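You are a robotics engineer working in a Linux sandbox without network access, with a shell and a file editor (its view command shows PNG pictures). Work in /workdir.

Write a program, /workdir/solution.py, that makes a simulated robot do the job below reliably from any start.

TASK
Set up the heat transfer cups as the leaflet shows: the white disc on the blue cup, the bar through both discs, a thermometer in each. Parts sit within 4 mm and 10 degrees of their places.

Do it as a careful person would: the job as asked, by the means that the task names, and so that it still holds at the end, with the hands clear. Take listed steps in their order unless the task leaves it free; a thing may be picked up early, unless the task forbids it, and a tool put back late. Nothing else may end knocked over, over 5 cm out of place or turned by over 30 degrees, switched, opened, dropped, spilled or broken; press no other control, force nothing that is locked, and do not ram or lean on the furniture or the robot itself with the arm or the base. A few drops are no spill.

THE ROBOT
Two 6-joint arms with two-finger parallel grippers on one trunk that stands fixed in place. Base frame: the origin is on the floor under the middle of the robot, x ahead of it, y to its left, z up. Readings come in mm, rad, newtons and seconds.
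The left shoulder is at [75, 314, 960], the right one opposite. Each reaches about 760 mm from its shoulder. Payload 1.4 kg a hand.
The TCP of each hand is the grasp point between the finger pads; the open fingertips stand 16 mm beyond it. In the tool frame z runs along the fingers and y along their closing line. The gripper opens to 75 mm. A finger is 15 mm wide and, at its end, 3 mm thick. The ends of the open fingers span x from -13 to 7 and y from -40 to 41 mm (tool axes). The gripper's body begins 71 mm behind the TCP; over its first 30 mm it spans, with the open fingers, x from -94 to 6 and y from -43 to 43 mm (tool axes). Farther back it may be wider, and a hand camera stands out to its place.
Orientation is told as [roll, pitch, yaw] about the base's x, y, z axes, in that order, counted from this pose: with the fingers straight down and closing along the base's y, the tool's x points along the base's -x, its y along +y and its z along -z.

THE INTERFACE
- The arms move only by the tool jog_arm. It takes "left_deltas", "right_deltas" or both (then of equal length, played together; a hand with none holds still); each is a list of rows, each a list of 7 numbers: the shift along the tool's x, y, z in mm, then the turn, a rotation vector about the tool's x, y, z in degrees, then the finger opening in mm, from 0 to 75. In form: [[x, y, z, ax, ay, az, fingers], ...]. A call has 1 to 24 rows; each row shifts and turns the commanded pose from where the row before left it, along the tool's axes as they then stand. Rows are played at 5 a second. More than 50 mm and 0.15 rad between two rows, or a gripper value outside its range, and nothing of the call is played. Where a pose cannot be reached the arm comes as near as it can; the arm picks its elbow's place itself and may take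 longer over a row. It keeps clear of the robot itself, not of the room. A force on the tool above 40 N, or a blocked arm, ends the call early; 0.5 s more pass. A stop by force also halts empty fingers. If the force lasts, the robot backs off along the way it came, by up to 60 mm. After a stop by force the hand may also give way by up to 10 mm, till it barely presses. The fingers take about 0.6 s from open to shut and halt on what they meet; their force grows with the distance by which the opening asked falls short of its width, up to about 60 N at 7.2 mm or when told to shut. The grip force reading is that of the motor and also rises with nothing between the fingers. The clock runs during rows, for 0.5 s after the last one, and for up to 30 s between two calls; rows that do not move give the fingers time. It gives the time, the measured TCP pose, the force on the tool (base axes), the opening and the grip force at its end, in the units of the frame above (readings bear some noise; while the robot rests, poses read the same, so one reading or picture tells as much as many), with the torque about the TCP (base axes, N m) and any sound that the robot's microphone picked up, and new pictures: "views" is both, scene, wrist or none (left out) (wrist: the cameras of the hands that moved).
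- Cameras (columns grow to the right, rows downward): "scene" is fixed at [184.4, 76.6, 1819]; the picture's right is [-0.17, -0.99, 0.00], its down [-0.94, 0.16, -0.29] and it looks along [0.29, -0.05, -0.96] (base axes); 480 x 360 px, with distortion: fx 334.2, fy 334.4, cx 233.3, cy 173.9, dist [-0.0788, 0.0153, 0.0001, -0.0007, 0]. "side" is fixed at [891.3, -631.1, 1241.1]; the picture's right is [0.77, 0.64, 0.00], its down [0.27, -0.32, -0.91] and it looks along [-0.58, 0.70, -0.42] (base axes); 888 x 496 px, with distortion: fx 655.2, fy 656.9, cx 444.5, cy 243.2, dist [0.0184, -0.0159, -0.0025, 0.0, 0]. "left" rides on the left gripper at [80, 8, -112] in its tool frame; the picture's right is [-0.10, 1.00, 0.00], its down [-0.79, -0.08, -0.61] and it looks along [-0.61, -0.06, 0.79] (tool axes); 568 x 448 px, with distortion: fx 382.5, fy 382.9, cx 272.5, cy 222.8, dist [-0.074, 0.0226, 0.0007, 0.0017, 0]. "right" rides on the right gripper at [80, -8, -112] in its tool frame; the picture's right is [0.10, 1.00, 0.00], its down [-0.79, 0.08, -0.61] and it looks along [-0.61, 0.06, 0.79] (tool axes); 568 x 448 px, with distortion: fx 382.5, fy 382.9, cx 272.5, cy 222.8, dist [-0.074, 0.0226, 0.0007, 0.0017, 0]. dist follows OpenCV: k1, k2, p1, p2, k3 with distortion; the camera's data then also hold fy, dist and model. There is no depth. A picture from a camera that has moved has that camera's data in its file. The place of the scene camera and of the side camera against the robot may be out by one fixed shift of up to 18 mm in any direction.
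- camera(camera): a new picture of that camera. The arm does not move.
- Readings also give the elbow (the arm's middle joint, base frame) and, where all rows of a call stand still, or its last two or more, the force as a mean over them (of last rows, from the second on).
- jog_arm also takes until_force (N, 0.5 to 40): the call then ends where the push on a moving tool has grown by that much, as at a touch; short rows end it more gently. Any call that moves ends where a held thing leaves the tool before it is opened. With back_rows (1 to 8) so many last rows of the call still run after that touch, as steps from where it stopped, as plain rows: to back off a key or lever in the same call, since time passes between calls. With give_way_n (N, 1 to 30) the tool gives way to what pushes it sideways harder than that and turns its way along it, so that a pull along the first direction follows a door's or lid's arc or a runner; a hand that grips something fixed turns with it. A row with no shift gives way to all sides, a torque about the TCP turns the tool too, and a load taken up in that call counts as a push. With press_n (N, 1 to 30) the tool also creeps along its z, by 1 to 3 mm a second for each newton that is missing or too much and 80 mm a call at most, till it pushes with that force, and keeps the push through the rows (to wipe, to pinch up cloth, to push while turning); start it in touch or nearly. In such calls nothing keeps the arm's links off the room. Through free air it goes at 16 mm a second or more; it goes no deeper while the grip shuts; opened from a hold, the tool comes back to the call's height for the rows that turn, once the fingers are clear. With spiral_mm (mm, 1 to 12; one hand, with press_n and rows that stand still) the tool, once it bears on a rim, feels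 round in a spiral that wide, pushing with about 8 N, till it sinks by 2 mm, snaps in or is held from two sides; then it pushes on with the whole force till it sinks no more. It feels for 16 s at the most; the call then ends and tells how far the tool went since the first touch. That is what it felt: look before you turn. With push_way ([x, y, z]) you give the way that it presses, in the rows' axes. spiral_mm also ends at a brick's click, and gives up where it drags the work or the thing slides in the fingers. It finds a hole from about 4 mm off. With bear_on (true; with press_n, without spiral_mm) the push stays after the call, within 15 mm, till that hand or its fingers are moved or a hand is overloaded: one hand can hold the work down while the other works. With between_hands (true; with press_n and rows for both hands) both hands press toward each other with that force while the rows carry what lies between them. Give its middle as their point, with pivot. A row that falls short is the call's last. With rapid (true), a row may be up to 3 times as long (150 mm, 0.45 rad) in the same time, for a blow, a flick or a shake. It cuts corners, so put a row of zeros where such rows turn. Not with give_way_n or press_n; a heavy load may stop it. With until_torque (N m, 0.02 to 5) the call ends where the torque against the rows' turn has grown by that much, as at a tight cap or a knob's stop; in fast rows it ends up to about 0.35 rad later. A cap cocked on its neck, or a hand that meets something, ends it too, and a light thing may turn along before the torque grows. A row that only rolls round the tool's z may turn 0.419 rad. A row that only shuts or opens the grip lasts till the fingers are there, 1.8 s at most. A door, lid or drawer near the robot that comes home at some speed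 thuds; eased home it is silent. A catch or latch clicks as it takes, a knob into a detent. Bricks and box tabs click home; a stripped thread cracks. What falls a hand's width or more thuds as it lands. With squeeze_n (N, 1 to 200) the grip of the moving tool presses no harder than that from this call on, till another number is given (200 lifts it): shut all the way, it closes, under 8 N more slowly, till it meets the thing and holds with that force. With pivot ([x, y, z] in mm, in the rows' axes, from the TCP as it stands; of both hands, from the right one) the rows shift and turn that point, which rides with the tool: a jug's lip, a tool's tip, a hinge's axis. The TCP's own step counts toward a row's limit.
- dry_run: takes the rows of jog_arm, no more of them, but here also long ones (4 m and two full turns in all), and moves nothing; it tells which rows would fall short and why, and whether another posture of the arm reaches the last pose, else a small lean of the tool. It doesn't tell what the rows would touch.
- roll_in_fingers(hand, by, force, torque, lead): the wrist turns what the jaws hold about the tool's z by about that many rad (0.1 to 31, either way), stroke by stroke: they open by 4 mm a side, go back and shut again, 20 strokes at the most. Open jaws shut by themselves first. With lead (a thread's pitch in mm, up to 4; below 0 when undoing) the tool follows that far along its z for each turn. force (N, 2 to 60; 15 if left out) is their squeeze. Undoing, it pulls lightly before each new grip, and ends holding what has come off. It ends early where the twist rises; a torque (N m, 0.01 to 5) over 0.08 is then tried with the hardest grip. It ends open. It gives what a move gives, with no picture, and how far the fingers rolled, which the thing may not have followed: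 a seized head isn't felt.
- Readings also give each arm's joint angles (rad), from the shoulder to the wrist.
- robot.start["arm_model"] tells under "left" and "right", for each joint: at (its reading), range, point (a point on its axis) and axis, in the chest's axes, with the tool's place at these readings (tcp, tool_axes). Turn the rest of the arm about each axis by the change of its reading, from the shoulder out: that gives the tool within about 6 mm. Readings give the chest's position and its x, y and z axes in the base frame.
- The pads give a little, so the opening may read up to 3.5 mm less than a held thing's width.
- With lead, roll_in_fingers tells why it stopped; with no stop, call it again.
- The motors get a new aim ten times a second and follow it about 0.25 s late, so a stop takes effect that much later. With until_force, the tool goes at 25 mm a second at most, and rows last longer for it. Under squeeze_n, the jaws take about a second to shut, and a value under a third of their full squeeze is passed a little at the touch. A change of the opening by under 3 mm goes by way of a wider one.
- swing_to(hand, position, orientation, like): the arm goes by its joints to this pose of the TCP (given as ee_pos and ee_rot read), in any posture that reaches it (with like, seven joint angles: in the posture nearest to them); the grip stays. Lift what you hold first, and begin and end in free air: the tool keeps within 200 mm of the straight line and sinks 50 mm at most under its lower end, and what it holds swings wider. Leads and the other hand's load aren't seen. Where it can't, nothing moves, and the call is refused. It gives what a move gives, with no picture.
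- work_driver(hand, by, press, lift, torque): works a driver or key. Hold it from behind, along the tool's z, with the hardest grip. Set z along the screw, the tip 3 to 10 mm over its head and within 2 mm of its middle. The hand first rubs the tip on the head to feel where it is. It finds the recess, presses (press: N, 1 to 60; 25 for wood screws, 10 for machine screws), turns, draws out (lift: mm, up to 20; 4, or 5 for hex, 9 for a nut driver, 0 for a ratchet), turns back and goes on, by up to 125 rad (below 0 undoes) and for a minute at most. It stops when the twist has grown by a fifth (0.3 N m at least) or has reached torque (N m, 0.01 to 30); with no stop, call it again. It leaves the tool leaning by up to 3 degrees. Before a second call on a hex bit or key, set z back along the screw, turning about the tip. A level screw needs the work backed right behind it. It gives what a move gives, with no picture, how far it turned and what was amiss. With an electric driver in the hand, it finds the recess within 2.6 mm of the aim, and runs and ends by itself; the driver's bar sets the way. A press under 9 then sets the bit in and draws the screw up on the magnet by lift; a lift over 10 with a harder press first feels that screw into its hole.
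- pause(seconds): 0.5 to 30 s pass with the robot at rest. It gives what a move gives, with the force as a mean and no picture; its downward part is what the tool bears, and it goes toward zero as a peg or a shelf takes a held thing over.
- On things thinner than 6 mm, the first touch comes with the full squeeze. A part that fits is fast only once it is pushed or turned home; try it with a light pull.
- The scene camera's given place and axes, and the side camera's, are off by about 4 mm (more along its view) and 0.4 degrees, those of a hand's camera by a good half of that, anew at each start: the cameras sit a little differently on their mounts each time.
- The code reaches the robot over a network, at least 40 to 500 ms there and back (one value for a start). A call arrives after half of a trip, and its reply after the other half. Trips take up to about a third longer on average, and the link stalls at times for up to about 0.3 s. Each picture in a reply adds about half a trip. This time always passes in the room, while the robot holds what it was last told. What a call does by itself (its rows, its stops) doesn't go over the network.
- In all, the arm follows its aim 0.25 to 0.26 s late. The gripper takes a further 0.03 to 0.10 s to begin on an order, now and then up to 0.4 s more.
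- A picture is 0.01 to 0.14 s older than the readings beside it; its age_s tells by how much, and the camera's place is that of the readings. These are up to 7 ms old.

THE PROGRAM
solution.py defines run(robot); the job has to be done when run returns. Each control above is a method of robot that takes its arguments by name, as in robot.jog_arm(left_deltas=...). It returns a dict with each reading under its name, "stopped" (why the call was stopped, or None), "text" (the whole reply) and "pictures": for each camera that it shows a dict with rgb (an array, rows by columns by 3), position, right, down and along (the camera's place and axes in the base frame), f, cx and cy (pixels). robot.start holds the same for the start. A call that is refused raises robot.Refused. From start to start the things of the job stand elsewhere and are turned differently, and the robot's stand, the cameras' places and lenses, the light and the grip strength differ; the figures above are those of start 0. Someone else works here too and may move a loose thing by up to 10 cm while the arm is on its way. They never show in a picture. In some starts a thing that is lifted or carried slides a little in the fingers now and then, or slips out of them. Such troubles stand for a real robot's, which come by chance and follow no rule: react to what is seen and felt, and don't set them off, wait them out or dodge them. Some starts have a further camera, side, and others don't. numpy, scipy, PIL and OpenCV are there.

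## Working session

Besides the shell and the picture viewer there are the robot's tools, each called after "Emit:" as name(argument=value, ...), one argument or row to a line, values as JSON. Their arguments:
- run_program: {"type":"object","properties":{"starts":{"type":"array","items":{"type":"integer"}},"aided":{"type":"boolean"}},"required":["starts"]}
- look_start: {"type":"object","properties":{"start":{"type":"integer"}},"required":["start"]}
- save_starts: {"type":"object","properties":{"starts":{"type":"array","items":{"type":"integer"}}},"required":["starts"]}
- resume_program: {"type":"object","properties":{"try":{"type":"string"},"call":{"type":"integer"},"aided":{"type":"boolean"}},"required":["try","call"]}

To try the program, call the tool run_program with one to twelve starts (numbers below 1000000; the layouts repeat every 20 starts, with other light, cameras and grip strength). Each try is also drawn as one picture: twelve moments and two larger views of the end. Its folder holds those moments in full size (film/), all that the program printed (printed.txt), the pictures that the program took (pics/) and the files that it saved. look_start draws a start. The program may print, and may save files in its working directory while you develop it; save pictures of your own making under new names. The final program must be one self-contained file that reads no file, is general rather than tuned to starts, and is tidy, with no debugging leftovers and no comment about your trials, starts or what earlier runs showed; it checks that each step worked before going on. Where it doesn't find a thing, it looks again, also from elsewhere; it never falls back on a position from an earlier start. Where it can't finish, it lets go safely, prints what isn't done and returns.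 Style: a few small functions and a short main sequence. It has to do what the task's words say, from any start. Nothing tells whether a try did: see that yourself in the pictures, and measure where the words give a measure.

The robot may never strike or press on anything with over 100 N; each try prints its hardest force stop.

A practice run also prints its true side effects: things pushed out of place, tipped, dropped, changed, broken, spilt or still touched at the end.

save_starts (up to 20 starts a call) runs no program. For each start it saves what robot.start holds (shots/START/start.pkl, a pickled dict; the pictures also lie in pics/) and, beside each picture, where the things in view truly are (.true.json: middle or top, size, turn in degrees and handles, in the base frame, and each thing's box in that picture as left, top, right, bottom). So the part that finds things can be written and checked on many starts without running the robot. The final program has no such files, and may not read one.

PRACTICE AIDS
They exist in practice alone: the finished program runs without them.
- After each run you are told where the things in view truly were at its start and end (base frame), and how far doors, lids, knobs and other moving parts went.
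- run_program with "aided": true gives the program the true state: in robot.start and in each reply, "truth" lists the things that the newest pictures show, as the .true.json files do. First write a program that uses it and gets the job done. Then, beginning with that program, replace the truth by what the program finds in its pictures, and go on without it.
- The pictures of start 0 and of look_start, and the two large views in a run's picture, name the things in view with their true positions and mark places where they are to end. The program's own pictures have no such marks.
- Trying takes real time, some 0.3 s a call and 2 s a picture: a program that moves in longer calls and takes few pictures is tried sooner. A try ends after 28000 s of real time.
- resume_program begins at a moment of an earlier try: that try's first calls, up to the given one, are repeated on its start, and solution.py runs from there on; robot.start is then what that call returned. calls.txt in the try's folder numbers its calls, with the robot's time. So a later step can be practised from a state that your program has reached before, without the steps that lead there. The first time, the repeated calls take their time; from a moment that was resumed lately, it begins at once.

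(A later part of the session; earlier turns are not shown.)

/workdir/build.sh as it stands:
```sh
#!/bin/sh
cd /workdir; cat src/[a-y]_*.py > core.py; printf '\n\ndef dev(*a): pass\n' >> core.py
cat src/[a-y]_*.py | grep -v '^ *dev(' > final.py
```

```bash
cd /workdir && cat src/k_hands.py src/m_main.py; cat src/c_parts.py | head -5
```

```text
# ---------------------------------------------------------------- taking a part

def home_in(arm, goal, tolerance):
    """Glides the tool to a pose, and again while it rests too far off."""
    for _ in range(4):
        arm.glide(goal, step=5, rest=2)
        if np.linalg.norm((goal - arm.pose())[:3, 3] * (1, 1, 0.5)) < tolerance:
            return


def holds(arm, part):
    return HOLDS[part.kind][2] < arm.opening < HOLDS[part.kind][3]


def take_hold(bench, arm, part):
    """Shuts the fingers, which centre the part and square it up."""
    arm.relax()
    arm.fingers(0)
    dev("grip", arm, part)
    if not holds(arm, part):
        back_off(arm, part)
        raise Trouble("the fingers missed the %s" % part.kind)
    held, middle = inv(arm.pose()) @ part.pose(), HOLDS[part.kind][0] * Z
    axis = held[:3, 0 if part.kind == "bar" else 2]
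    turn = rot(np.cross(axis, unit(axis * (1, 0, 1)))) @ held[:3, :3]
    held = pose(turn, apply(held, middle[None])[0] * (1, 0, 1) - turn @ middle)
    bench.world.settle(part, arm, arm.pose() @ held, spread((1.5, 0.7, 1.5), (1, 2.5, 1.5)), pose(turn.T, middle))
    if part.kind == "bar":
        bench.world.loosen(part, spread(0, (5, 0, 0)), pose(place=middle))
    bench.seats.pop(part, None)
    arm.load = part


def back_off(arm, part):
    """Opens the fingers and draws them back."""
    arm.fingers(open_width(part.kind))
    arm.load = None
    arm.glide(arm.pose() @ pose(place=-STANDOFF * Z), step=6)


def has_moved(thing, former):
    change = inv(former) @ thing.pose()
    return np.linalg.norm(change[:3, 3]) > 12 or np.linalg.norm(rotvec(change)) > 15 * DEG


def pick_up(bench, arm, part, grip):
    """Takes a part from where it stands."""
    bench.other(arm).park()
    arm.fingers(open_width(part.kind))
    back = pose(place=-STANDOFF * Z)
    arm.travel(inverse(arm.side, part.pose() @ grip @ back))
    near = {thing: thing.pose() for thing in bench.around(part.point(), 110)}
    for _ in range(3):
        if part not in look(bench, arm, list(near))[1] or bench.missing or any(map(has_moved, near, near.values())):
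            raise Trouble("the %s or a neighbour is not where it was" % part.kind)
        if np.linalg.norm((part.pose() @ grip @ back - arm.pose())[:3, 3]) < 6:
            break
        arm.glide(part.pose() @ grip @ back)
    home_in(arm, part.pose() @ grip @ pose(place=-24 * Z), 2.5)
    home_in(arm, part.pose() @ grip, 1.8)
    if has_toppled(part.pose()) and part.kind == "thermometer":
        arm.sink(np.eye(4), 4, False)
    lifts = shifted(arm.pose(), np.outer(rise_of(part) + np.arange(15, -4, -3), Z))
    if not arm.reaches(lifts).any():
        back_off(arm, part)
        raise Trouble("the %s cannot be lifted clear" % part.kind)
    take_hold(bench, arm, part)
    arm.glide(lifts[arm.reaches(lifts).argmax()], step=5)
    see_load(bench, arm, part)


def see_load(bench, arm, part):
    """Checks that a part is still held, and sees how it lies in the fingers and what is near it."""
    if not holds(arm, part):
        raise Trouble("the %s has slipped out of the fingers" % part.kind)
    bench.world.loosen(part, spread((0.7, 0.1, 0.7), (0.2, 1, 0.2)), pose(part.local[:3, :3].T, HOLDS[part.kind][0] * Z))
    look(bench, arm, bench.around(part.point(), 135))


# ---------------------------------------------------------------- putting a part in

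# For each part: how many side views it needs, the doubt and the miss that it allows (mm), and the lever of its turn.
CARE = {"sleeve": (0, 1.0, 1.2, 3), "white cup": (0, 0.8, 1.0, 3), "blue cup": (0, 0.8, 1.0, 3), "white disc": (1, 0.6, 0.8, 20),
        "black disc": (1, 0.6, 0.8, 20), "bar": (2, 0.7, 0.7, LEG), "thermometer": (2, 0.7, 0.7, 3)}
ASIDES = [(0, 0, 0), (0, 0, 0), (1.2, 0, 0), (-0.6, 1, 0), (-0.6, -1, 0)]


def miss_of(part, seat):
    return part.point() - seat.pose()[:3, 3]


def doubt_of(bench, part, seat):
    return max(bench.world.doubt(part, *opening) for opening in seat.openings)


def over_mouth(arm, part, seat, height, aside):
    """The part's pose from which the shoulder alone lowers it by height into the middle of its opening."""
    angles = inverse(arm.side, shifted(seat.pose(seat.depth - 1.5), aside) @ inv(part.local))
    if not slack(angles - arm.offsets) > 0:
        raise Trouble("the %s's place is out of reach" % part.kind)
    angles[1] += (height + 1.5) / arm.rates(part.local)[2, 1]
    return forward(arm.side, angles) @ part.local


def glance(bench, part):
    """Each hand that is near a part looks at it from where it is; tells whether one of them saw it."""
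    hands = [arm for arm in bench.arms if np.linalg.norm(arm.camera.point() - part.point()) < 450]
    return any([part in look(bench, arm, bench.around(part.point(), 135))[1] for arm in hands])


def watch(bench, arm, part, seat, bearings):
    """Lets the other hand see a held part's foot and its opening from a new side, if it can get there."""
    helper, tool = bench.other(arm), seat.pose() @ inv(part.local)
    points = [thing.point(point) + z * Z for thing, point in seat.openings for z in (2, 12, 30)]
    ahead = [arm_solids(arm.side, angles, open_width(part.kind)) for angles in inverse(arm.side, np.array([tool, tool @ pose(place=-STANDOFF * Z)]))]
    view = vantage(bench, helper, points, 190, 35 * DEG, [part, seat.base],
                   lambda azimuth: sum(6 * np.cos(azimuth - old) ** 4 + 30 * np.cos(azimuth - old) ** 100 for old in bearings[-2:]),
                   np.nan_to_num(np.concatenate([bench.world.solids(but=[helper]), *ahead]), nan=1e3))
    if view is not None and np.abs(view - helper.angles()).max() > 3 * DEG:
        helper.travel(view)
        bearings.append(bearing(helper, points[0]))
        look(bench, helper, bench.around(points[0], 135))


def line_up(bench, arm, part, seat, attempt):
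    """Brings a held part's foot just over its opening, as both hands' cameras see it."""
    views, doubt, tolerance, lever = CARE[part.kind]
    weights, aside = np.array([1, 1, 1, 25, 25, lever]), ASIDES[attempt]
    arm.glide(shifted(arm.pose(), max(seat.depth + 10 - miss_of(part, seat)[2], 0) * Z), step=4, free=False)
    arm.glide(over_mouth(arm, part, seat, 11, aside) @ inv(part.local), step=5)
    arm.relax()
    see_load(bench, arm, part)
    bearings = [] if part.kind in PLAY else [bearing(arm, part.point())]
    for turn in range(4):
        for count in range(2 if turn else 4):
            if (turn == 0 and count < max(views, attempt > 0)) or doubt_of(bench, part, seat) > doubt:
                watch(bench, arm, part, seat, bearings)
        if doubt_of(bench, part, seat) > 3 * doubt or bench.missing:
            raise Trouble("the %s and its place cannot be seen well" % part.kind)
        if not arm.trim(over_mouth(arm, part, seat, 5.5, aside), part.local, weights, tolerance * 1.3 ** turn, 6):
            return
        glance(bench, part)


def lower(arm, part, seat, height):
    """Lets a part down to just over a height in its seat, into the mouth by the shoulder alone; tells whether it got there."""
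    miss = miss_of(part, seat)
    wanted = miss[2]
    while height + 3 < miss[2] < wanted + 9.5:
        astray, sunk = np.linalg.norm(miss[:2]), seat.depth - miss[2]
        if astray > (15 if sunk > 4 else 7):
            break
        held_up = sunk > -1.5 and miss[2] > wanted + (6 if sunk > 4 else 3.2)
        if held_up or sunk < 4:
            wanted = min(wanted, miss[2]) - 3
            arm.sink(part.local, miss[2] - wanted, held_up)
        else:
            wanted = min(wanted, miss[2]) - np.clip(min(wanted - height - 1.5, sunk, 20 - 6 * astray), 1.5, 12)
            arm.glide(seat.pose(wanted) @ inv(part.local), step=4, rest=2, free=wanted > 3)
        miss = miss_of(part, seat)
        dev("lower", arm, part, seat, wanted)
    return miss[2] < height + 4.5


def let_go(bench, arm, part, seat):
    """Eases a part to the middle of its seat, so that nothing is left pushed aside, and opens the fingers."""
    for _ in range(2):
        if np.linalg.norm(miss_of(part, seat)[:2]) > 1.2:
            arm.glide(seat.pose(max(miss_of(part, seat)[2], 1.5)) @ inv(part.local), step=5, rest=2, free=False)
            dev("lower", arm, part, seat, 1.5)
    arm.relax()
    height = max(miss_of(part, seat)[2], 0)
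    bench.world.settle(part, seat.base, shifted(part.pose(), -0.8 * height * Z),
                       spread((1.2, 1.2, 1.5 + height / 3), (2.5, 2.5, 2)), level_axes(part.kind, part.pose()))
    back_off(arm, part)


def put_in(bench, arm, part, seat):
    """Lets a part that is held over its seat down into it and lets go; what is well in is never pulled out again."""
    for attempt in range(len(ASIDES)):
        line_up(bench, arm, part, seat, attempt)
        if not seat.facing and part.kind != "bar":
            seat.spin += yaw_of(inv(seat.pose()) @ part.pose())
        dev("hover", bench, arm, part, seat)
        if seat.depth > 50 and lower(arm, part, seat, 32):
            glance(bench, part)
            bench.reseat()
            dev("hover", bench, arm, part, seat)
        if lower(arm, part, seat, 0) or miss_of(part, seat)[2] < seat.depth - 15:
            return let_go(bench, arm, part, seat)
        arm.relax()
        bench.reseat()
    arm.glide(shifted(arm.pose(), (seat.depth + HOVER - miss_of(part, seat)[2]) * Z), step=4, free=False)
    raise Trouble("the %s does not go in" % part.kind)


def in_place(part, seat):
    miss, turn = inv(seat.pose()) @ part.pose(), 6 * DEG if seat.facing else np.pi
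    sideways = np.linalg.norm(apply(miss, MIDDLES[part.kind][None])[0, :2])
    return sideways < 3.5 and abs(miss[2, 3]) < 2.5 and tilt_of(miss) < 3.5 * DEG and abs(yaw_of(miss)) <= turn


def check_seat(bench, arm, part, seat):
    """Notes a part that was let go as seated, once pictures show that it is all the way down."""
    seen, tried = [glance(bench, part)], []
    dev("placed", bench, part, seat)
    while not (any(seen) and in_place(part, seat)):
        if len(tried) == 2:
            return
        tried.append(bearing(arm, part.point()))
        seen.append(part in inspect(bench, arm, part, unlike(tried))[1])
        dev("placed", bench, part, seat)
    bench.seats[part] = seat
    bench.reseat()


# ---------------------------------------------------------------- getting each step done

def put_down(bench, arm, part, place):
    """Lowers a held part onto the table in this pose and lets go."""
    arm.glide(shifted(place, 8 * Z) @ inv(part.local), step=5)
    arm.glide(shifted(place, -2 * Z) @ inv(part.local), step=3, free=False)
    arm.relax()
    bench.world.settle(part, None, place, standing(4, 4), level_axes(part.kind, place))
    back_off(arm, part)


def deliver(bench, arm, part, seat):
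    """Carries a held part to a seat or stop and leaves it there."""
    if not np.isfinite(choose_spin(bench, arm, part, seat)):
        raise Trouble("the %s cannot be brought to its place" % part.kind)
    bench.other(arm).park()
    arm.travel(inverse(arm.side, seat.pose(seat.depth + HOVER) @ inv(part.local)))
    see_load(bench, arm, part)
    if seat.depth:
        put_in(bench, arm, part, seat)
        check_seat(bench, arm, part, seat)
    else:
        put_down(bench, arm, part, seat.pose())


def set_aside(bench, arm):
    """Stands a held part in the handiest empty place; one that was found lying may be laid down again."""
    part = arm.load
    stops = standing_stops(bench, part) + (lying_stops(bench, part) if part in bench.fallen else [])
    if not stops:
        raise Trouble("there is no room for the %s" % part.kind)
    deliver(bench, arm, part, min(stops, key=lambda stop: choose_spin(bench, arm, part, stop) + 30 * has_toppled(stop.posture)))


def lay_down(bench, arm):
    """The last resort: lowers a held part until it touches something, and lets go."""
    part = arm.load
    for _ in range(60):
        height = arm.pose()[2, 3]
        arm.glide(shifted(arm.pose(), -12 * Z), step=4, free=False)
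        if arm.pose()[2, 3] > height - 4:
            break
    bench.world.settle(part, None, part.pose(), standing(20, 10))
    back_off(arm, part)


def succeeds(bench, action, *arguments):
    try:
        action(*arguments)
    except (Trouble, bench.robot.Refused) as trouble:
        dev("trouble", trouble)
        return False
    return True


def take_stock(bench, target):
    """Notes a part that has left the fingers, and finds again whatever has gone from its place."""
    for arm in bench.arms:
        if arm.load:
            arm.play(rest=1)
        if arm.load and not holds(arm, arm.load):
            part = arm.load
            beneath = [seat for seat in bench.racks + [target] if seat.depth and np.linalg.norm(miss_of(part, seat)[:2]) < 8]
            if beneath:
                let_go(bench, arm, part, beneath[0])
                check_seat(bench, arm, part, beneath[0])
            if part not in bench.seats:
                bench.lose(part)
                arm.load = None
                arm.fingers(75)
    survey(bench)


def fit_part(bench, part, seat):
    """Gets a part into its seat, if need be by way of a stop and with several tries."""
    spurned, target, failures, troubles = [], seat, 0, []
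    for _ in range(12):
        try:
            take_stock(bench, target)
            if bench.seats.get(part) is seat:
                return
            if part.parent not in bench.arms:
                locate(bench, part)
                arm, grip, target = plan_move(bench, part, seat, spurned)
                spurned.append((arm, (part.pose() @ grip)[:3, 2]))
                pick_up(bench, arm, part, grip)
                failures = 0
            if failures < 2:
                deliver(bench, part.parent, part, target)
                spurned.clear()
            else:
                set_aside(bench, part.parent)
        except (Trouble, bench.robot.Refused) as trouble:
            dev("trouble", trouble)
            failures += 1
            troubles.append(str(trouble))
            if troubles.count(str(trouble)) > 3:
                raise
    raise Trouble("the %s could not be fitted" % part.kind)


# ---------------------------------------------------------------- the job

def steps_of(bench):
    """The leaflet's steps as (part, seat); the cold side is the holder's -x, the hot side its +x."""
    sleeves = sorted(bench.find("sleeve"), key=lambda sleeve: (inv(bench.holder.pose()) @ sleeve.pose())[0, 3])
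    cups, discs = bench.find("white cup", "blue cup"), bench.find("black disc", "white disc")
    right = BASES[bench.nearest_arm(bench.find("block")[0].point()).side]
    sides = sorted((0, 1), key=lambda i: -np.linalg.norm(bench.holder.point(WELLS[i]) - right))
    thermometers = sorted(bench.find("thermometer"), key=lambda thing: np.linalg.norm(thing.point() - right))
    return ([(sleeves[i], Seat([(bench.holder, WELLS[i])], 14)) for i in sides]
            + [(cups[i], Seat([(sleeves[i], 60 * Z)], 54)) for i in sides]
            + [(discs[i], Seat([(cups[i], 75 * Z)], 7.6, (bench.holder, np.pi * i))) for i in sides]
            + [(bench.find("bar")[0], Seat([(disc, SLOT) for disc in discs], CUP_FLOOR))]
            + [(thermometer, Seat([(discs[i], HOLE)], CUP_FLOOR)) for thermometer, i in zip(thermometers, sides)])


def clear_hands(bench):
    """Puts down whatever is still held and takes both hands away."""
    for arm in bench.arms:
        for action in (set_aside, lay_down):
            if arm.load:
                succeeds(bench, action, bench, arm)
        if not succeeds(bench, arm.park):
            succeeds(bench, arm.park)


def run(robot):
    bench = Bench(robot)
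    try:
        get_bearings(bench)
        for part, seat in steps_of(bench):
            fit_part(bench, part, seat)
    except (Trouble, robot.Refused) as trouble:
        left = [part.kind for part in bench.things[4:] if part not in bench.seats or part.root() is not bench.holder]
        print("Not finished: %s. Not in place: %s." % (trouble, ", ".join(left)))
    clear_hands(bench)


# ---------------------------------------------------------------- the kit, each thing from the middle of its foot

WELLS = np.array([(-55, 0, 24), (55, 0, 24)])
```

```bash
cd /workdir && cat src/e_world.py; cat t8.py devrun.py
```

```text
# ---------------------------------------------------------------- the estimate

class Frame:
    """A pose relative to a parent frame; its six unknown corrections are part of one Kalman state."""

    def __init__(self, world, parent, local, sigma, kind=None):
        self.parent, self.local, self.kind = parent, local, kind
        self.span = slice(len(world.cov), len(world.cov) + 6)
        world.cov = np.pad(world.cov, (0, 6))
        world.frames.append(self)
        world.loosen(self, sigma)

    def pose(self, state=None):
        local = self.local if state is None else twisted(self.local, state[self.span])
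        return local if self.parent is None else self.parent.pose(state) @ local

    def twists(self, state):
        """How the frame's base-frame twist depends on the state."""
        out = np.zeros((6, len(state))) if self.parent is None else self.parent.twists(state)
        out[:, self.span] = adjoint(self.pose(state))
        return out

    def correct(self, state):
        self.local = twisted(self.local, state[self.span])

    def solids(self, state=None):
        return moved_solids(self.pose(state), SOLIDS[self.kind])

    def root(self):
        return self.parent.root() if self.parent is not None and self.parent.kind else self

    def point(self, local=(0, 0, 0)):
        return apply(self.pose(), np.array([local], float))[0]


class Hand(Frame):
    """A hand; in place of a local pose it has the offsets of its arm's joint readings."""

    def __init__(self, world, side, sigma):
        super().__init__(world, None, np.zeros(6), sigma)
        self.side, self.joints, self.opening = side, np.zeros(6), 75.0

    @property
    def offsets(self):
        return self.local

    def angles(self, state=None):
        return self.joints + self.offsets + (0 if state is None else state[self.span])

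    def pose(self, state=None):
        return forward(self.side, self.angles(state))

    def twists(self, state):
        out = np.zeros((6, len(state)))
        out[:, self.span] = joint_twists(self.side, self.angles(state))
        return out

    def correct(self, state):
        self.local = self.local + state[self.span]

    def solids(self, state=None):
        return arm_solids(self.side, self.angles(state), self.opening)


SOLIDS = {kind: solids_of(parts) for kind, parts in SHAPES.items()}
MIDDLES = {kind: parts[0].corners.mean(0) * Z for kind, parts in SHAPES.items()}
HEIGHTS = {kind: max(part.corners[:, 2].max() for part in parts if part.corners is not None) for kind, parts in SHAPES.items()}
WOODEN = ("holder", "stand", "block")
PIXEL_NOISE = 0.8


def level_axes(kind, place):
    """The base's axes at the middle of a thing with this pose, in its own frame."""
    return pose(place[:3, :3].T, MIDDLES[kind])


def split_like(rows, parts):
    return np.split(rows, np.cumsum([len(part) for part in parts])[:-1])


class Match:
    """The edges of some things fitted to a picture; each thing may stray a little from the state, as models are not exact."""

    def __init__(self, world, picture, things, state=None):
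        self.world, self.picture, self.things = world, picture, list(things)
        self.state = np.zeros(len(world.cov)) if state is None else state
        self.strays, self.surprise = np.zeros((len(things), 6)), 0.0
        self.scores, self.counts = np.zeros((2, len(things)))
        self.relate()
        self.leeway = block_diag(*map(self.stray_doubt, self.things, self.relatives))

    def relate(self):
        camera, places = self.picture.camera, [thing.pose(self.state) for thing in self.things]
        view, twists = inv(camera.pose(self.state)), camera.twists(self.state)
        self.relatives = [twisted(view @ place, stray) for place, stray in zip(places, self.strays)]
        self.link = np.vstack([adjoint(inv(place)) @ (thing.twists(self.state) - twists) for thing, place in zip(self.things, places)])

    def stray_doubt(self, thing, relative):
        """Distance shows less well than bearing; least of all how a thin tube leans toward the camera of its own hand."""
        middle = MIDDLES[thing.kind]
        root = np.c_[adjoint(pose(place=middle)) * spread(0.15, 0.25), np.r_[0.004 * (inv(relative)[:3, 3] - middle), 0, 0, 0]]
        if thing.kind == "thermometer" and thing.parent is not None and thing.parent is self.picture.camera.parent:
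            root = np.c_[root, adjoint(inv(thing.local))[:, 4] * 6 * DEG]
        return root @ root.T

    def prior(self):
        return self.link @ self.world.cov @ self.link.T + self.leeway

    def visible_edges(self, spacing=4.0, past_hand=False):
        """For each thing, the edges that the camera can see, in the thing's frame."""
        hand, edges = self.picture.camera.parent, []
        solids = [self.world.solids([hand, *self.things], self.state) @ self.picture.camera.pose(self.state)]
        if hand is not None and not past_hand:
            solids.append(hand_solids(hand.opening) @ self.picture.camera.local)
        for thing, relative in zip(self.things, self.relatives):
            eye = inv(relative)[:3, 3]
            step = spacing * np.linalg.norm(eye - MIDDLES[thing.kind]) / self.picture.focal[0]
            edges.append(np.vstack([rows for part in SHAPES[thing.kind] for rows in part.edges(eye, step)]))
            solids.append(moved_solids(relative, SOLIDS[thing.kind]))
        points = np.vstack([apply(relative, rows[:, :3]) for relative, rows in zip(self.relatives, edges)])
        shown = (points[:, 2] > 30) & self.picture.inside(self.picture.project(points), -60 if past_hand else 3)
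        shown[shown] = ~hidden(points[shown], np.zeros(3), np.concatenate(solids))
        return [rows[keep] for rows, keep in zip(edges, split_like(shown, edges))]

    def outline(self, edges, twists=None):
        relatives = self.relatives if twists is None else map(twisted, self.relatives, twists.reshape(-1, 6))
        return self.picture.outline(np.vstack([moved_edges(relative, rows) for relative, rows in zip(relatives, edges)]))

    def sensitivity(self, edges, pixels, normals):
        """Pixels moved along the normals for each part of each thing's twist."""
        moves = [self.outline(edges, np.tile(0.1 * axis, len(edges)))[0] - pixels for axis in np.eye(6)[:3]]
        rates = 10 * np.stack([(move * normals).sum(1) for move in moves], 1)
        rates = np.hstack([rates, np.cross(np.vstack(edges)[:, :3], rates)])
        return block_diag(*split_like(rates, edges))

    def swelling(self, edges):
        """Pixels by which the edges may lie off because a glass tube seems thinner or thicker than it is."""
        return np.vstack([(thing.kind == "thermometer") * np.abs(rows[:, 5:6]) * np.c_[np.ones(len(rows)), rows[:, 2] / 100 - 1]
                          for thing, rows in zip(self.things, edges)])

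    def solve(self, edges, pixels, normals, offsets, weights, scale):
        """One robust Gauss-Newton step against the prior."""
        rates, swelling, prior = self.sensitivity(edges, pixels, normals), self.swelling(edges), self.prior()
        wanted, misses = offsets + rates @ (self.link @ self.state + self.strays.ravel()), offsets
        for _ in range(4):
            trust = weights / (1 + (misses / scale) ** 2) ** 2
            swollen = np.linalg.solve(swelling.T * trust @ swelling + np.eye(2), swelling.T * trust)
            weighted = rates.T * trust - rates.T * trust @ swelling @ swollen
            self.information = weighted @ rates
            pull = np.linalg.solve(np.eye(len(prior)) + self.information @ prior, weighted @ wanted)
            misses = wanted - rates @ prior @ pull
            misses -= swelling @ (swollen @ misses)
        self.state, self.strays = self.world.cov @ self.link.T @ pull, (self.leeway @ pull).reshape(-1, 6)
        self.surprise = pull @ prior @ pull
        self.relate()

    def refine(self, reaches=(5, 4, 3, 2, 2)):
        for reach in reaches:
            edges = self.visible_edges()
            self.counts, self.scores = np.array([len(rows) for rows in edges]), np.zeros(len(edges))
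            if self.counts.sum() < 12:
                break
            pixels, normals = self.outline(edges)
            offsets, merit = self.picture.trace(pixels, normals, np.vstack(edges)[:, 9:], reach)
            self.scores = np.array([part.sum() for part in split_like(merit / (1 + (offsets / 1.2) ** 4), edges)])
            dev("fit", self, edges, pixels, normals, offsets, merit)
            self.solve(edges, pixels, normals, offsets, merit / PIXEL_NOISE ** 2, 0.6 * reach)
        return self

    def guesses(self, rng):
        """The best few fits among poses drawn from the prior and shifted over the picture."""
        edges = self.visible_edges(6.0, past_hand=True)
        count = sum(map(len, edges))
        if count < 8:
            return []
        edges = [rows[::count // 130 + 1] for rows in edges]
        draws = rng.multivariate_normal(np.zeros(len(self.link)), self.prior(), 40, method="eigh") * np.r_[0, np.full(39, 1.3)][:, None]
        outlines = [self.outline(edges, draw) for draw in draws]
        middles = np.array([pixels.mean(0) for pixels, _ in outlines])
        if np.std([pixels for pixels, _ in outlines], axis=0).max() < 1.8:
            return []
        scatter = np.cov((middles - middles[0]).T) + 9 * np.eye(2)
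        reach = int(np.clip(1.5 * np.sqrt(scatter.diagonal().max()), 4, PAD / 2 - 1))
        grid = 2.0 * np.moveaxis(np.mgrid[-reach:reach + 1, -reach:reach + 1][::-1], 0, -1)
        penalty = 0.01 * ((grid @ inv(scatter)) * grid).sum(-1)
        scores = np.array([self.picture.shift_scores(pixels - middle + middles[0], normals, np.vstack(edges)[:, 9:], reach)
                           for (pixels, normals), middle in zip(outlines, middles)]) - penalty
        found = []
        for _ in range(4):
            best, row, column = np.unravel_index(scores.argmax(), scores.shape)
            scores[:, max(row - 2, 0):row + 3, max(column - 2, 0):column + 3] = -1
            target = outlines[best][0] - middles[best] + middles[0] + grid[row, column]
            guess = Match(self.world, self.picture, self.things)
            for _ in range(2):
                pixels, normals = guess.outline(edges)
                guess.solve(edges, pixels, normals, ((target - pixels) * normals).sum(1), 0.3, 1e4)
            found.append(guess.refine())
        return found

    def worth(self):
        return self.scores.sum() / (self.counts.sum() + 15) - 0.004 * self.surprise / len(self.things) ** 0.5

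    def evidence(self):
        """Like worth, but it also counts how many edges are explained."""
        return self.scores.sum() - 0.35 * self.counts.sum() - 0.5 * self.surprise

    def seen(self):
        """The things that fit, if the whole does."""
        fits = self.scores > 4.3 + self.counts * [0.52 if thing.kind in WOODEN else 0.36 for thing in self.things]
        return [thing for thing, fit in zip(self.things, fits) if fit and self.worth() > 0.33 and self.counts.sum() > 25]


class World:
    """Where hands, cameras and things are, with one covariance for all of them."""

    def __init__(self):
        self.frames, self.cov = [], np.zeros((0, 0))
        self.rng = np.random.default_rng(0)

    def solids(self, but=(), state=None):
        frames = [frame for frame in self.frames if (frame.kind or isinstance(frame, Hand)) and frame not in but]
        return np.concatenate([STAND_SOLIDS] + [frame.solids(state) for frame in frames])

    def loosen(self, frame, sigma, axes=np.eye(4)):
        """Adds doubt to a frame's pose; sigma holds in the given axes of that frame."""
        root = adjoint(axes) * sigma
        self.cov[frame.span, frame.span] += root @ root.T

    def settle(self, frame, parent, place, sigma, axes=np.eye(4)):
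        """Gives a frame a new parent and pose and forgets what was known of it."""
        frame.parent, frame.local = parent, place if parent is None else inv(parent.pose()) @ place
        self.cov[frame.span], self.cov[:, frame.span] = 0, 0
        self.loosen(frame, sigma, axes)

    def turn(self, frame, change):
        """Changes a frame's pose in its own axes, keeping what is known of it."""
        frame.local = frame.local @ change
        self.cov[frame.span] = adjoint(inv(change)) @ self.cov[frame.span]
        self.cov[:, frame.span] = self.cov[:, frame.span] @ adjoint(inv(change)).T

    def doubt(self, frame, other, point):
        """How unsure it is where a frame lies sideways against another, at a point of the other."""
        state = np.zeros(len(self.cov))
        link = adjoint(pose(place=-other.point(point)))[:2] @ (frame.twists(state) - other.twists(state))
        return np.sqrt(np.linalg.eigvalsh(link @ self.cov @ link.T).max())

    def memory(self):
        return self.cov.copy(), [frame.local for frame in self.frames]

    def recall(self, memory):
        self.cov = memory[0].copy()
        for frame, local in zip(self.frames, memory[1]):
            frame.local = local

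    def family(self, root):
        return [frame for frame in self.frames if frame.kind and frame.root() is root]

    def search(self, picture, things):
        start = Match(self, picture, things)
        return max(start.guesses(self.rng) + [start.refine()], key=Match.worth)

    def best_match(self, picture, things):
        """Fits things where they are expected or, if that is clearly better, as slid in the fingers or over the table."""
        match, cov, root = self.search(picture, things), self.cov.copy(), things[0]
        if root.root() is root and match.counts.sum() > 40 and (match.worth() < 0.55 or match.surprise > 20):
            if root.parent:
                self.loosen(root, spread((5, 0.5, 5), (1, 10, 5)), inv(root.local))
            else:
                self.loosen(root, standing(20, 10), level_axes(root.kind, root.pose()))
            other = self.search(picture, things)
            if other.seen() and other.worth() > max(0.45, match.worth() + 0.08):
                dev("slid", root.kind, round(match.worth(), 2), round(other.worth(), 2), other.state[root.span] / spread(1, 1))
                return other
            self.cov = cov
        return match

    def accept(self, match):
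        cross = self.cov @ match.link.T
        gain = np.linalg.solve(np.eye(len(match.link)) + match.information @ match.prior(), match.information)
        self.cov = self.cov - cross @ gain @ cross.T
        self.cov = (self.cov + self.cov.T) / 2
        for frame in self.frames:
            frame.correct(match.state)
        dev("match", match)

    def see(self, picture, things):
        """Fits things to a picture as one group, then those that are left over singly; gives those that fit."""
        match = self.best_match(picture, things)
        seen = match.seen()
        dev("miss" if not seen else "hit", match)
        if seen:
            self.accept(match if seen == things else Match(self, picture, seen, match.state).refine((2, 2)))
        return seen + [thing for thing in things if len(things) > 1 and thing not in seen and self.see(picture, [thing])]
# offline planning check on true layouts
from dbg import *
import core,tr,sys
class R: pass
def bench_of(i):
    r=R(); r.start=pickle.load(open(f'shots/{i}/start.pkl','rb')); b=Bench(r); T=tr.things(i); used=set()
    pic=Picture(r.start['pictures']['scene'],b.scene); spot(b.world,pic,b.things[0])
    for th in b.things[1:-3]:
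        t=[k for k,t in enumerate(T) if KIND.get(t['name'])==th.kind and k not in used][0]; used.add(t); b.world.settle(th,None,true_pose(T[t]),standing(1,1))
    b.places=[t.point() for t in b.things[1:-3]]
    b.missing=set(); b.reseat()
    for a in b.arms: a.joints=PARKING[a.side]
    return b
if __name__=='__main__':
  for i in map(int,sys.argv[1:]):
    b=bench_of(i); out=f'{i}'; t0=time.time()
    def dev(t,*a):
        global out
        if t=='plan':
            z=a[2][:3,2]; out+=f' {a[0].kind[:2]}{a[0].kind[-3]}:{a[1].side[0]}{np.degrees(np.arccos(-z[2])):.0f}/{a[3]:.0f}'+('' if a[4] else 'R')
    core.dev=dev
    for part,seat in steps_of(b):
        try:
            for k in range(4):
                arm,g,tg=plan_move(b,part,seat,[]); b.world.settle(part,tg.base if tg.depth else None,tg.pose(),np.zeros(6)); b.seats.pop(part,None)
                if tg.depth: b.seats[part]=tg
                if tg is seat: break
        except Trouble as e: out+=f' {part.kind}:XX'; b.world.settle(part,None,seat.pose(),np.zeros(6))
    print(out,f'{time.time()-t0:.0f}s',flush=True)
"""development wrapper: logging, overlays, checkpoints"""
import sys,os,pickle,time,traceback
os.environ['OMP_NUM_THREADS']=os.environ['OPENBLAS_NUM_THREADS']='1'
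import core
from core import *
from dbg import draw,KIND
cv2.setNumThreads(1)
np.set_printoptions(precision=1,suppress=True,linewidth=170)
LOG=open('log.txt','w',buffering=1)
def say(*a): print(*a,file=LOG)
S=dict(calls=0,n=0,ms=[],t=0,truth=None,trims=[])
class Spy:
    def __init__(s,r): s.r=r; s.start=r.start; s.Refused=r.Refused
    def __getattr__(s,k):
        f=getattr(s.r,k)
        def g(**kw):
            S['calls']+=1; r=f(**kw); S['t']=r.get('time',S['t'])
            if r.get('truth'): S['truth']=r['truth']
            ex=[l for l in r['text'].split('\n') if l and not l.startswith(('left','right','chest','time','truth'))]
            if (ex and k!='camera' and not r['pictures']) or r.get('stopped') or 'sound' in r['text']: say('  TEXT',S['calls'],r.get('stopped'),ex)
            return r
        return g
class P(pickle.Pickler):
    def persistent_id(s,o): return 'robot' if isinstance(o,Spy) else None
def save(name,obj):
    with open(name,'wb') as f: P(f).dump(obj)
def load(name,robot=None):
    class U(pickle.Unpickler):
        def persistent_load(s,p): return robot
    return U(open(name,'rb')).load()
def rel(part,seat):
    D=inv(seat.pose())@part.pose(); return f'xyz {(part.pose()-seat.pose())[:3,3]} rot {rotvec(D)/DEG}'
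def short(k): return k[:2]+k[-3:-2] if ' ' in k else k[:3]
def desc(m): return ('' if m.ok else 'NO')+f'[{m.worth():.2f} s{m.surprise:.0f}] '+','.join(f'{short(t.kind)} {s/max(n,1):.2f}/{n:.0f}' for t,s,n in zip(m.things,m.scores,m.counts) if n>11)
def dev(t,*a):
    if t=='hit': return
    if t=='trim': S['trims'].append(np.linalg.norm(a[1])); return
    if S['trims'] and t not in('fit','match','miss'): say('   trim',np.array(S['trims'])); S['trims']=[]
    if t=='fit': a[0].debug=a[1:]
    elif t in('match','miss'): a[0].ok=t=='match'; S['ms'].append(a[0])
    elif t=='picture':
        b,pic=a; S['n']+=1; ms=[m for m in S['ms'] if m.counts.sum()>11]; S['ms']=[]
        cv2.imwrite(f'o{S["n"]:03d}.jpg',draw(pic,ms,2)[::-1,::-1] if pic.camera.parent else draw(pic,ms,2,True),[1,88])
        say(f'pic {S["n"]} c{S["calls"]} t{S["t"]:.0f}',getattr(pic.camera.parent,'side','scene'),' | '.join(map(desc,ms)))
    elif t=='slot': say(f'pic  slot {a[0].kind} {a[1]/DEG:.0f} {a[2]:.2f}/{a[3]:.2f}')
    elif t=='label': say('pic  label',a[0],len(a[1]),np.median(a[1],0) if len(a[1]) else '')
    elif t=='plan':
        part,arm,g,c,direct=a; say(f'PLAN {part.kind} {part.point()} yaw {yaw_of(part.pose())/DEG:.0f} {arm.side} pitch {np.degrees(np.arccos(-g[2,2])):.0f} cost {c:.1f}', 'direct' if direct else 'RELAY')
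    elif t=='grip':
        arm,part=a; say(f'  grip c{S["calls"]} opening {arm.opening} force',arm.reply[arm.side+'_gripper_force'],'point',apply(inv(arm.pose())@part.pose(),HOLDS[part.kind][0]*Z[None])[0])
    elif t=='hover':
        b,arm,part,seat=a; say(f'  hover c{S["calls"]}',rel(part,seat),f'sd {doubt_of(b,part,seat):.2f} point',apply(part.local,HOLDS[part.kind][0]*Z[None])[0])
    elif t=='lower':
        arm,part,seat,h=a; say(f'    lower {h:.1f}',rel(part,seat),'F',np.array(arm.reply[arm.side+'_contact_force']))
    elif t=='placed':
        say('PLACED',a[1].kind,rel(a[1],a[2]),'at',a[1].point())
        if S['truth']: say('   truth',[(x['centre'],x['foot_top_z'],x['yaw'],x.get('tilt')) for x in S['truth'] if KIND.get(x['name'])==a[1].kind])
    elif t=='trial': pass
    elif t=='seek':
        tr=a[1]; say('  seek',a[0].kind,*[f'{e:.0f} {apply(p,MIDDLES[a[0].kind][None])[0]} az {np.degrees(np.arctan2(p[1,2],p[0,2])):.0f} tilt {tilt_of(p)/DEG:.0f};' for e,p in tr[:1]+[x for x in tr if x[1][:3,2]@tr[0][1][:3,2]<.9][:1]+[a[2]]])
        if S['truth']: say('   truth',[(x['centre'],x['yaw'],x.get('tilt')) for x in S['truth'] if KIND.get(x['name'])==a[0].kind])
    elif t=='before': save(f'b{S["n"]+1:03d}.pkl',(a[0],a[1].camera,a[2]))
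    elif t=='trouble': say('TROUBLE',f'c{S["calls"]}',*a,'@',[f'{f.name}:{f.lineno}' for f in traceback.extract_tb(a[0].__traceback__)][1:])
    else: say(' ',t,*a)
core.dev=dev
DROPS=set()
_travel=Arm.travel
def travel(self,goal):
    if self.load and S.get('step') in DROPS:
        DROPS.discard(S['step']); rng=np.random.default_rng(S['calls'])
        path=find_path(self.side,self.angles(),goal,self.balls(),self.world.solids(but=[self,self.load]),self.load if S['step']>3 else None,self.world.rng); k=min(int(rng.integers(4,12)),len(path)-4)
        self.follow(path[:k],rest=0); self.grip=75.; say('DROP',self.load.kind,self.load.point(),'after call',S['calls']); self.follow(path[k:k+3],rest=0); self.fingers(75)
        raise Trouble('test drop')
    _travel(self,goal)
Arm.travel=travel
def run(robot,resume=None,until=99,drops=(),order=None):
    DROPS.update(drops)
    spy=Spy(robot); t0=time.time(); bench=None
    try:
        if resume: bench,steps,first,S['calls']=load(resume,spy)
        else:
            bench=Bench(spy); get_bearings(bench); steps=steps_of(bench); first=0
            say('FOUND',*[f'{short(t.kind)} {t.point()[:2]} {yaw_of(t.pose())/DEG:.0f};' for t in bench.things])
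        for i in range(first,min(until,len(steps))):
            save(f'step{i}.pkl',(bench,steps,i,S['calls'])); say(f'=== STEP {i} after call {S["calls"]} t {S["t"]:.0f} real {time.time()-t0:.0f}')
            S['step']=i; fit_part(bench,*steps[i])
        clear_hands(bench)
        print('done')
    except Exception as e:
        say(traceback.format_exc()); print('FAILED',repr(e)); save('fail.pkl',bench); clear_hands(bench)
    print(f'real {time.time()-t0:.0f} cpu {time.process_time():.0f}')
```

```bash
cd /workdir && export OMP_NUM_THREADS=1 OPENBLAS_NUM_THREADS=1 && ./build.sh && python t8.py $(seq 0 19) 2>&1 | cut -c1-220
```

```text
0 sle:l20/0 sle:l16/0 blc:r40/1 whc:l20/0 whi:r16/5R whi:l24/0 bli:l16/0 bab:r52/3 tht:r68/3 tht:r84/6 2s
1 sle:l20/0 sle:l16/0 blc:l24/0 whc:l16/0 whi:r48/8R whi:l24/0 bli:l16/2 bab:l55/4 tht:r56/2 tht:r64/3 2s
2 sle:l24/0 sle:l16/0 blc:r56/2 whc:l20/0 whi:r16/5R whi:l28/0 bli:l16/0 bab:l37/3 tht:l64/3 tht:r44/1 1s
3 sle:l20/0 sle:l16/0 whc:l24/0 blc:r16/0 bli:l40/3 whi:r32/1 bab:r20/1 tht:r36/0 tht:r32/0 1s
4 sle:l16/0 sle:l28/0 whc:r32/0 blc:r16/0 bli:l16/0 whi:r16/0 bab:r20/1 tht:r40/1 tht:r36/0 1s
5 sle:l16/0 sle:l20/0 blc:l28/0 whc:l16/0 whi:r12/6R whi:r32/0 bli:l16/0 bab:r34/1 tht:r52/2 tht:r36/0 2s
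6 sle:l24/0 sle:l16/0 blc:r20/0 whc:l16/0 whi:l28/0 bli:l16/0 bab:l36/2 tht:r32/0 tht:r28/0 1s
7 sle:l28/0 sle:l16/0 whc:l32/0 blc:r16/0 bli:r20/5R bli:r16/0 whi:r44/46 bab:r20/0 tht:r36/1 tht:r32/0 3s
8 sle:l16/0 sle:l8/1 whc:l16/0 blc:r20/5R blc:l16/0 bli:l16/0 whi:r20/5R whi:l16/0 bab:l34/2 tht:r80/10R tht:l28/0 tht:r80/5 4s
9 sle:l36/1 sle:l16/0 whc:l24/0 blc:l48/1 bli:l28/0 whi:r32/0 bab:r36/2 tht:r44/1 tht:r44/1 1s
10 sle:r24/0 sle:l16/0 blc:r28/0 whc:l16/0 whi:r28/1 bli:l48/7R bli:l16/0 bab:r40/2 tht:r48/1 tht:r36/1 2s
11 sle:l16/0 sle:l16/0 blc:l16/0 whc:l20/0 whi:r28/0 bli:l16/0 bab:r29/1 tht:r48/1 tht:r32/0 1s
12 sle:l24/0 sle:l16/0 blc:r32/1 whc:l16/0 whi:l20/0 bli:l16/0 bab:r25/1 tht:r40/1 tht:r28/0 1s
13 sle:l16/0 sle:l20/0 whc:l36/0 blc:r32/0 bli:l16/0 whi:l24/0 bab:l38/2 tht:r64/3 tht:r44/1 1s
14 sle:l36/1 sle:l4/0 blc:l36/0 whc:l16/0 whi:l16/0 bli:l16/0 bab:l25/2 tht:r52/2 tht:r32/0 1s
15 sle:l16/0 sle:r44/1 blc:r48/2 whc:l24/0 whi:l48/5 bli:l28/0 bab:l33/1 tht:r64/3 tht:r60/3 1s
16 sle:l16/0 sle:r16/0 whc:l16/0 blc:r16/0 bli:l32/0 whi:r8/3 bab:r14/1 tht:r28/0 tht:r36/0 1s
17 sle:l16/0 sle:l16/0 blc:l16/0 whc:l16/0 whi:r32/2 bli:l16/0 bab:l27/1 tht:r36/0 tht:r48/1 1s
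18 sle:l16/0 sle:r40/1 whc:l16/0 blc:r16/0 bli:l16/0 whi:r28/0 bab:r20/1 tht:r40/1 tht:r28/0 1s
19 sle:l16/0 sle:l16/0 blc:r36/0 whc:l28/0 whi:l24/0 bli:l16/0 bab:r24/0 tht:r40/1 tht:r36/1 1s
```

```bash
cd /workdir && ls runs | tail -50; ls runs/020_start108; cat runs/020_start108/printed.txt
```

```text
015_start55
016_start60
016_start61
016_start62
016_start63
016_start64
016_start65
016_start66
016_start67
016_start68
016_start69
016_start70
016_start71
017_start72
017_start73
017_start74
017_start75
017_start76
017_start77
017_start78
017_start79
017_start80
017_start81
017_start82
017_start83
018_start100
018_start107
018_start84
018_start85
018_start86
018_start87
018_start88
018_start89
018_start90
018_start91
018_start92
018_start93
019_start92
020_start108
020_start109
020_start110
020_start111
020_start112
020_start113
020_start114
020_start115
020_start116
020_start117
020_start118
020_start119
calls.txt
film
film.png
pics
printed.txt
solution.py
Not finished: the holder is nowhere to be seen. Not in place: thermometer.
```

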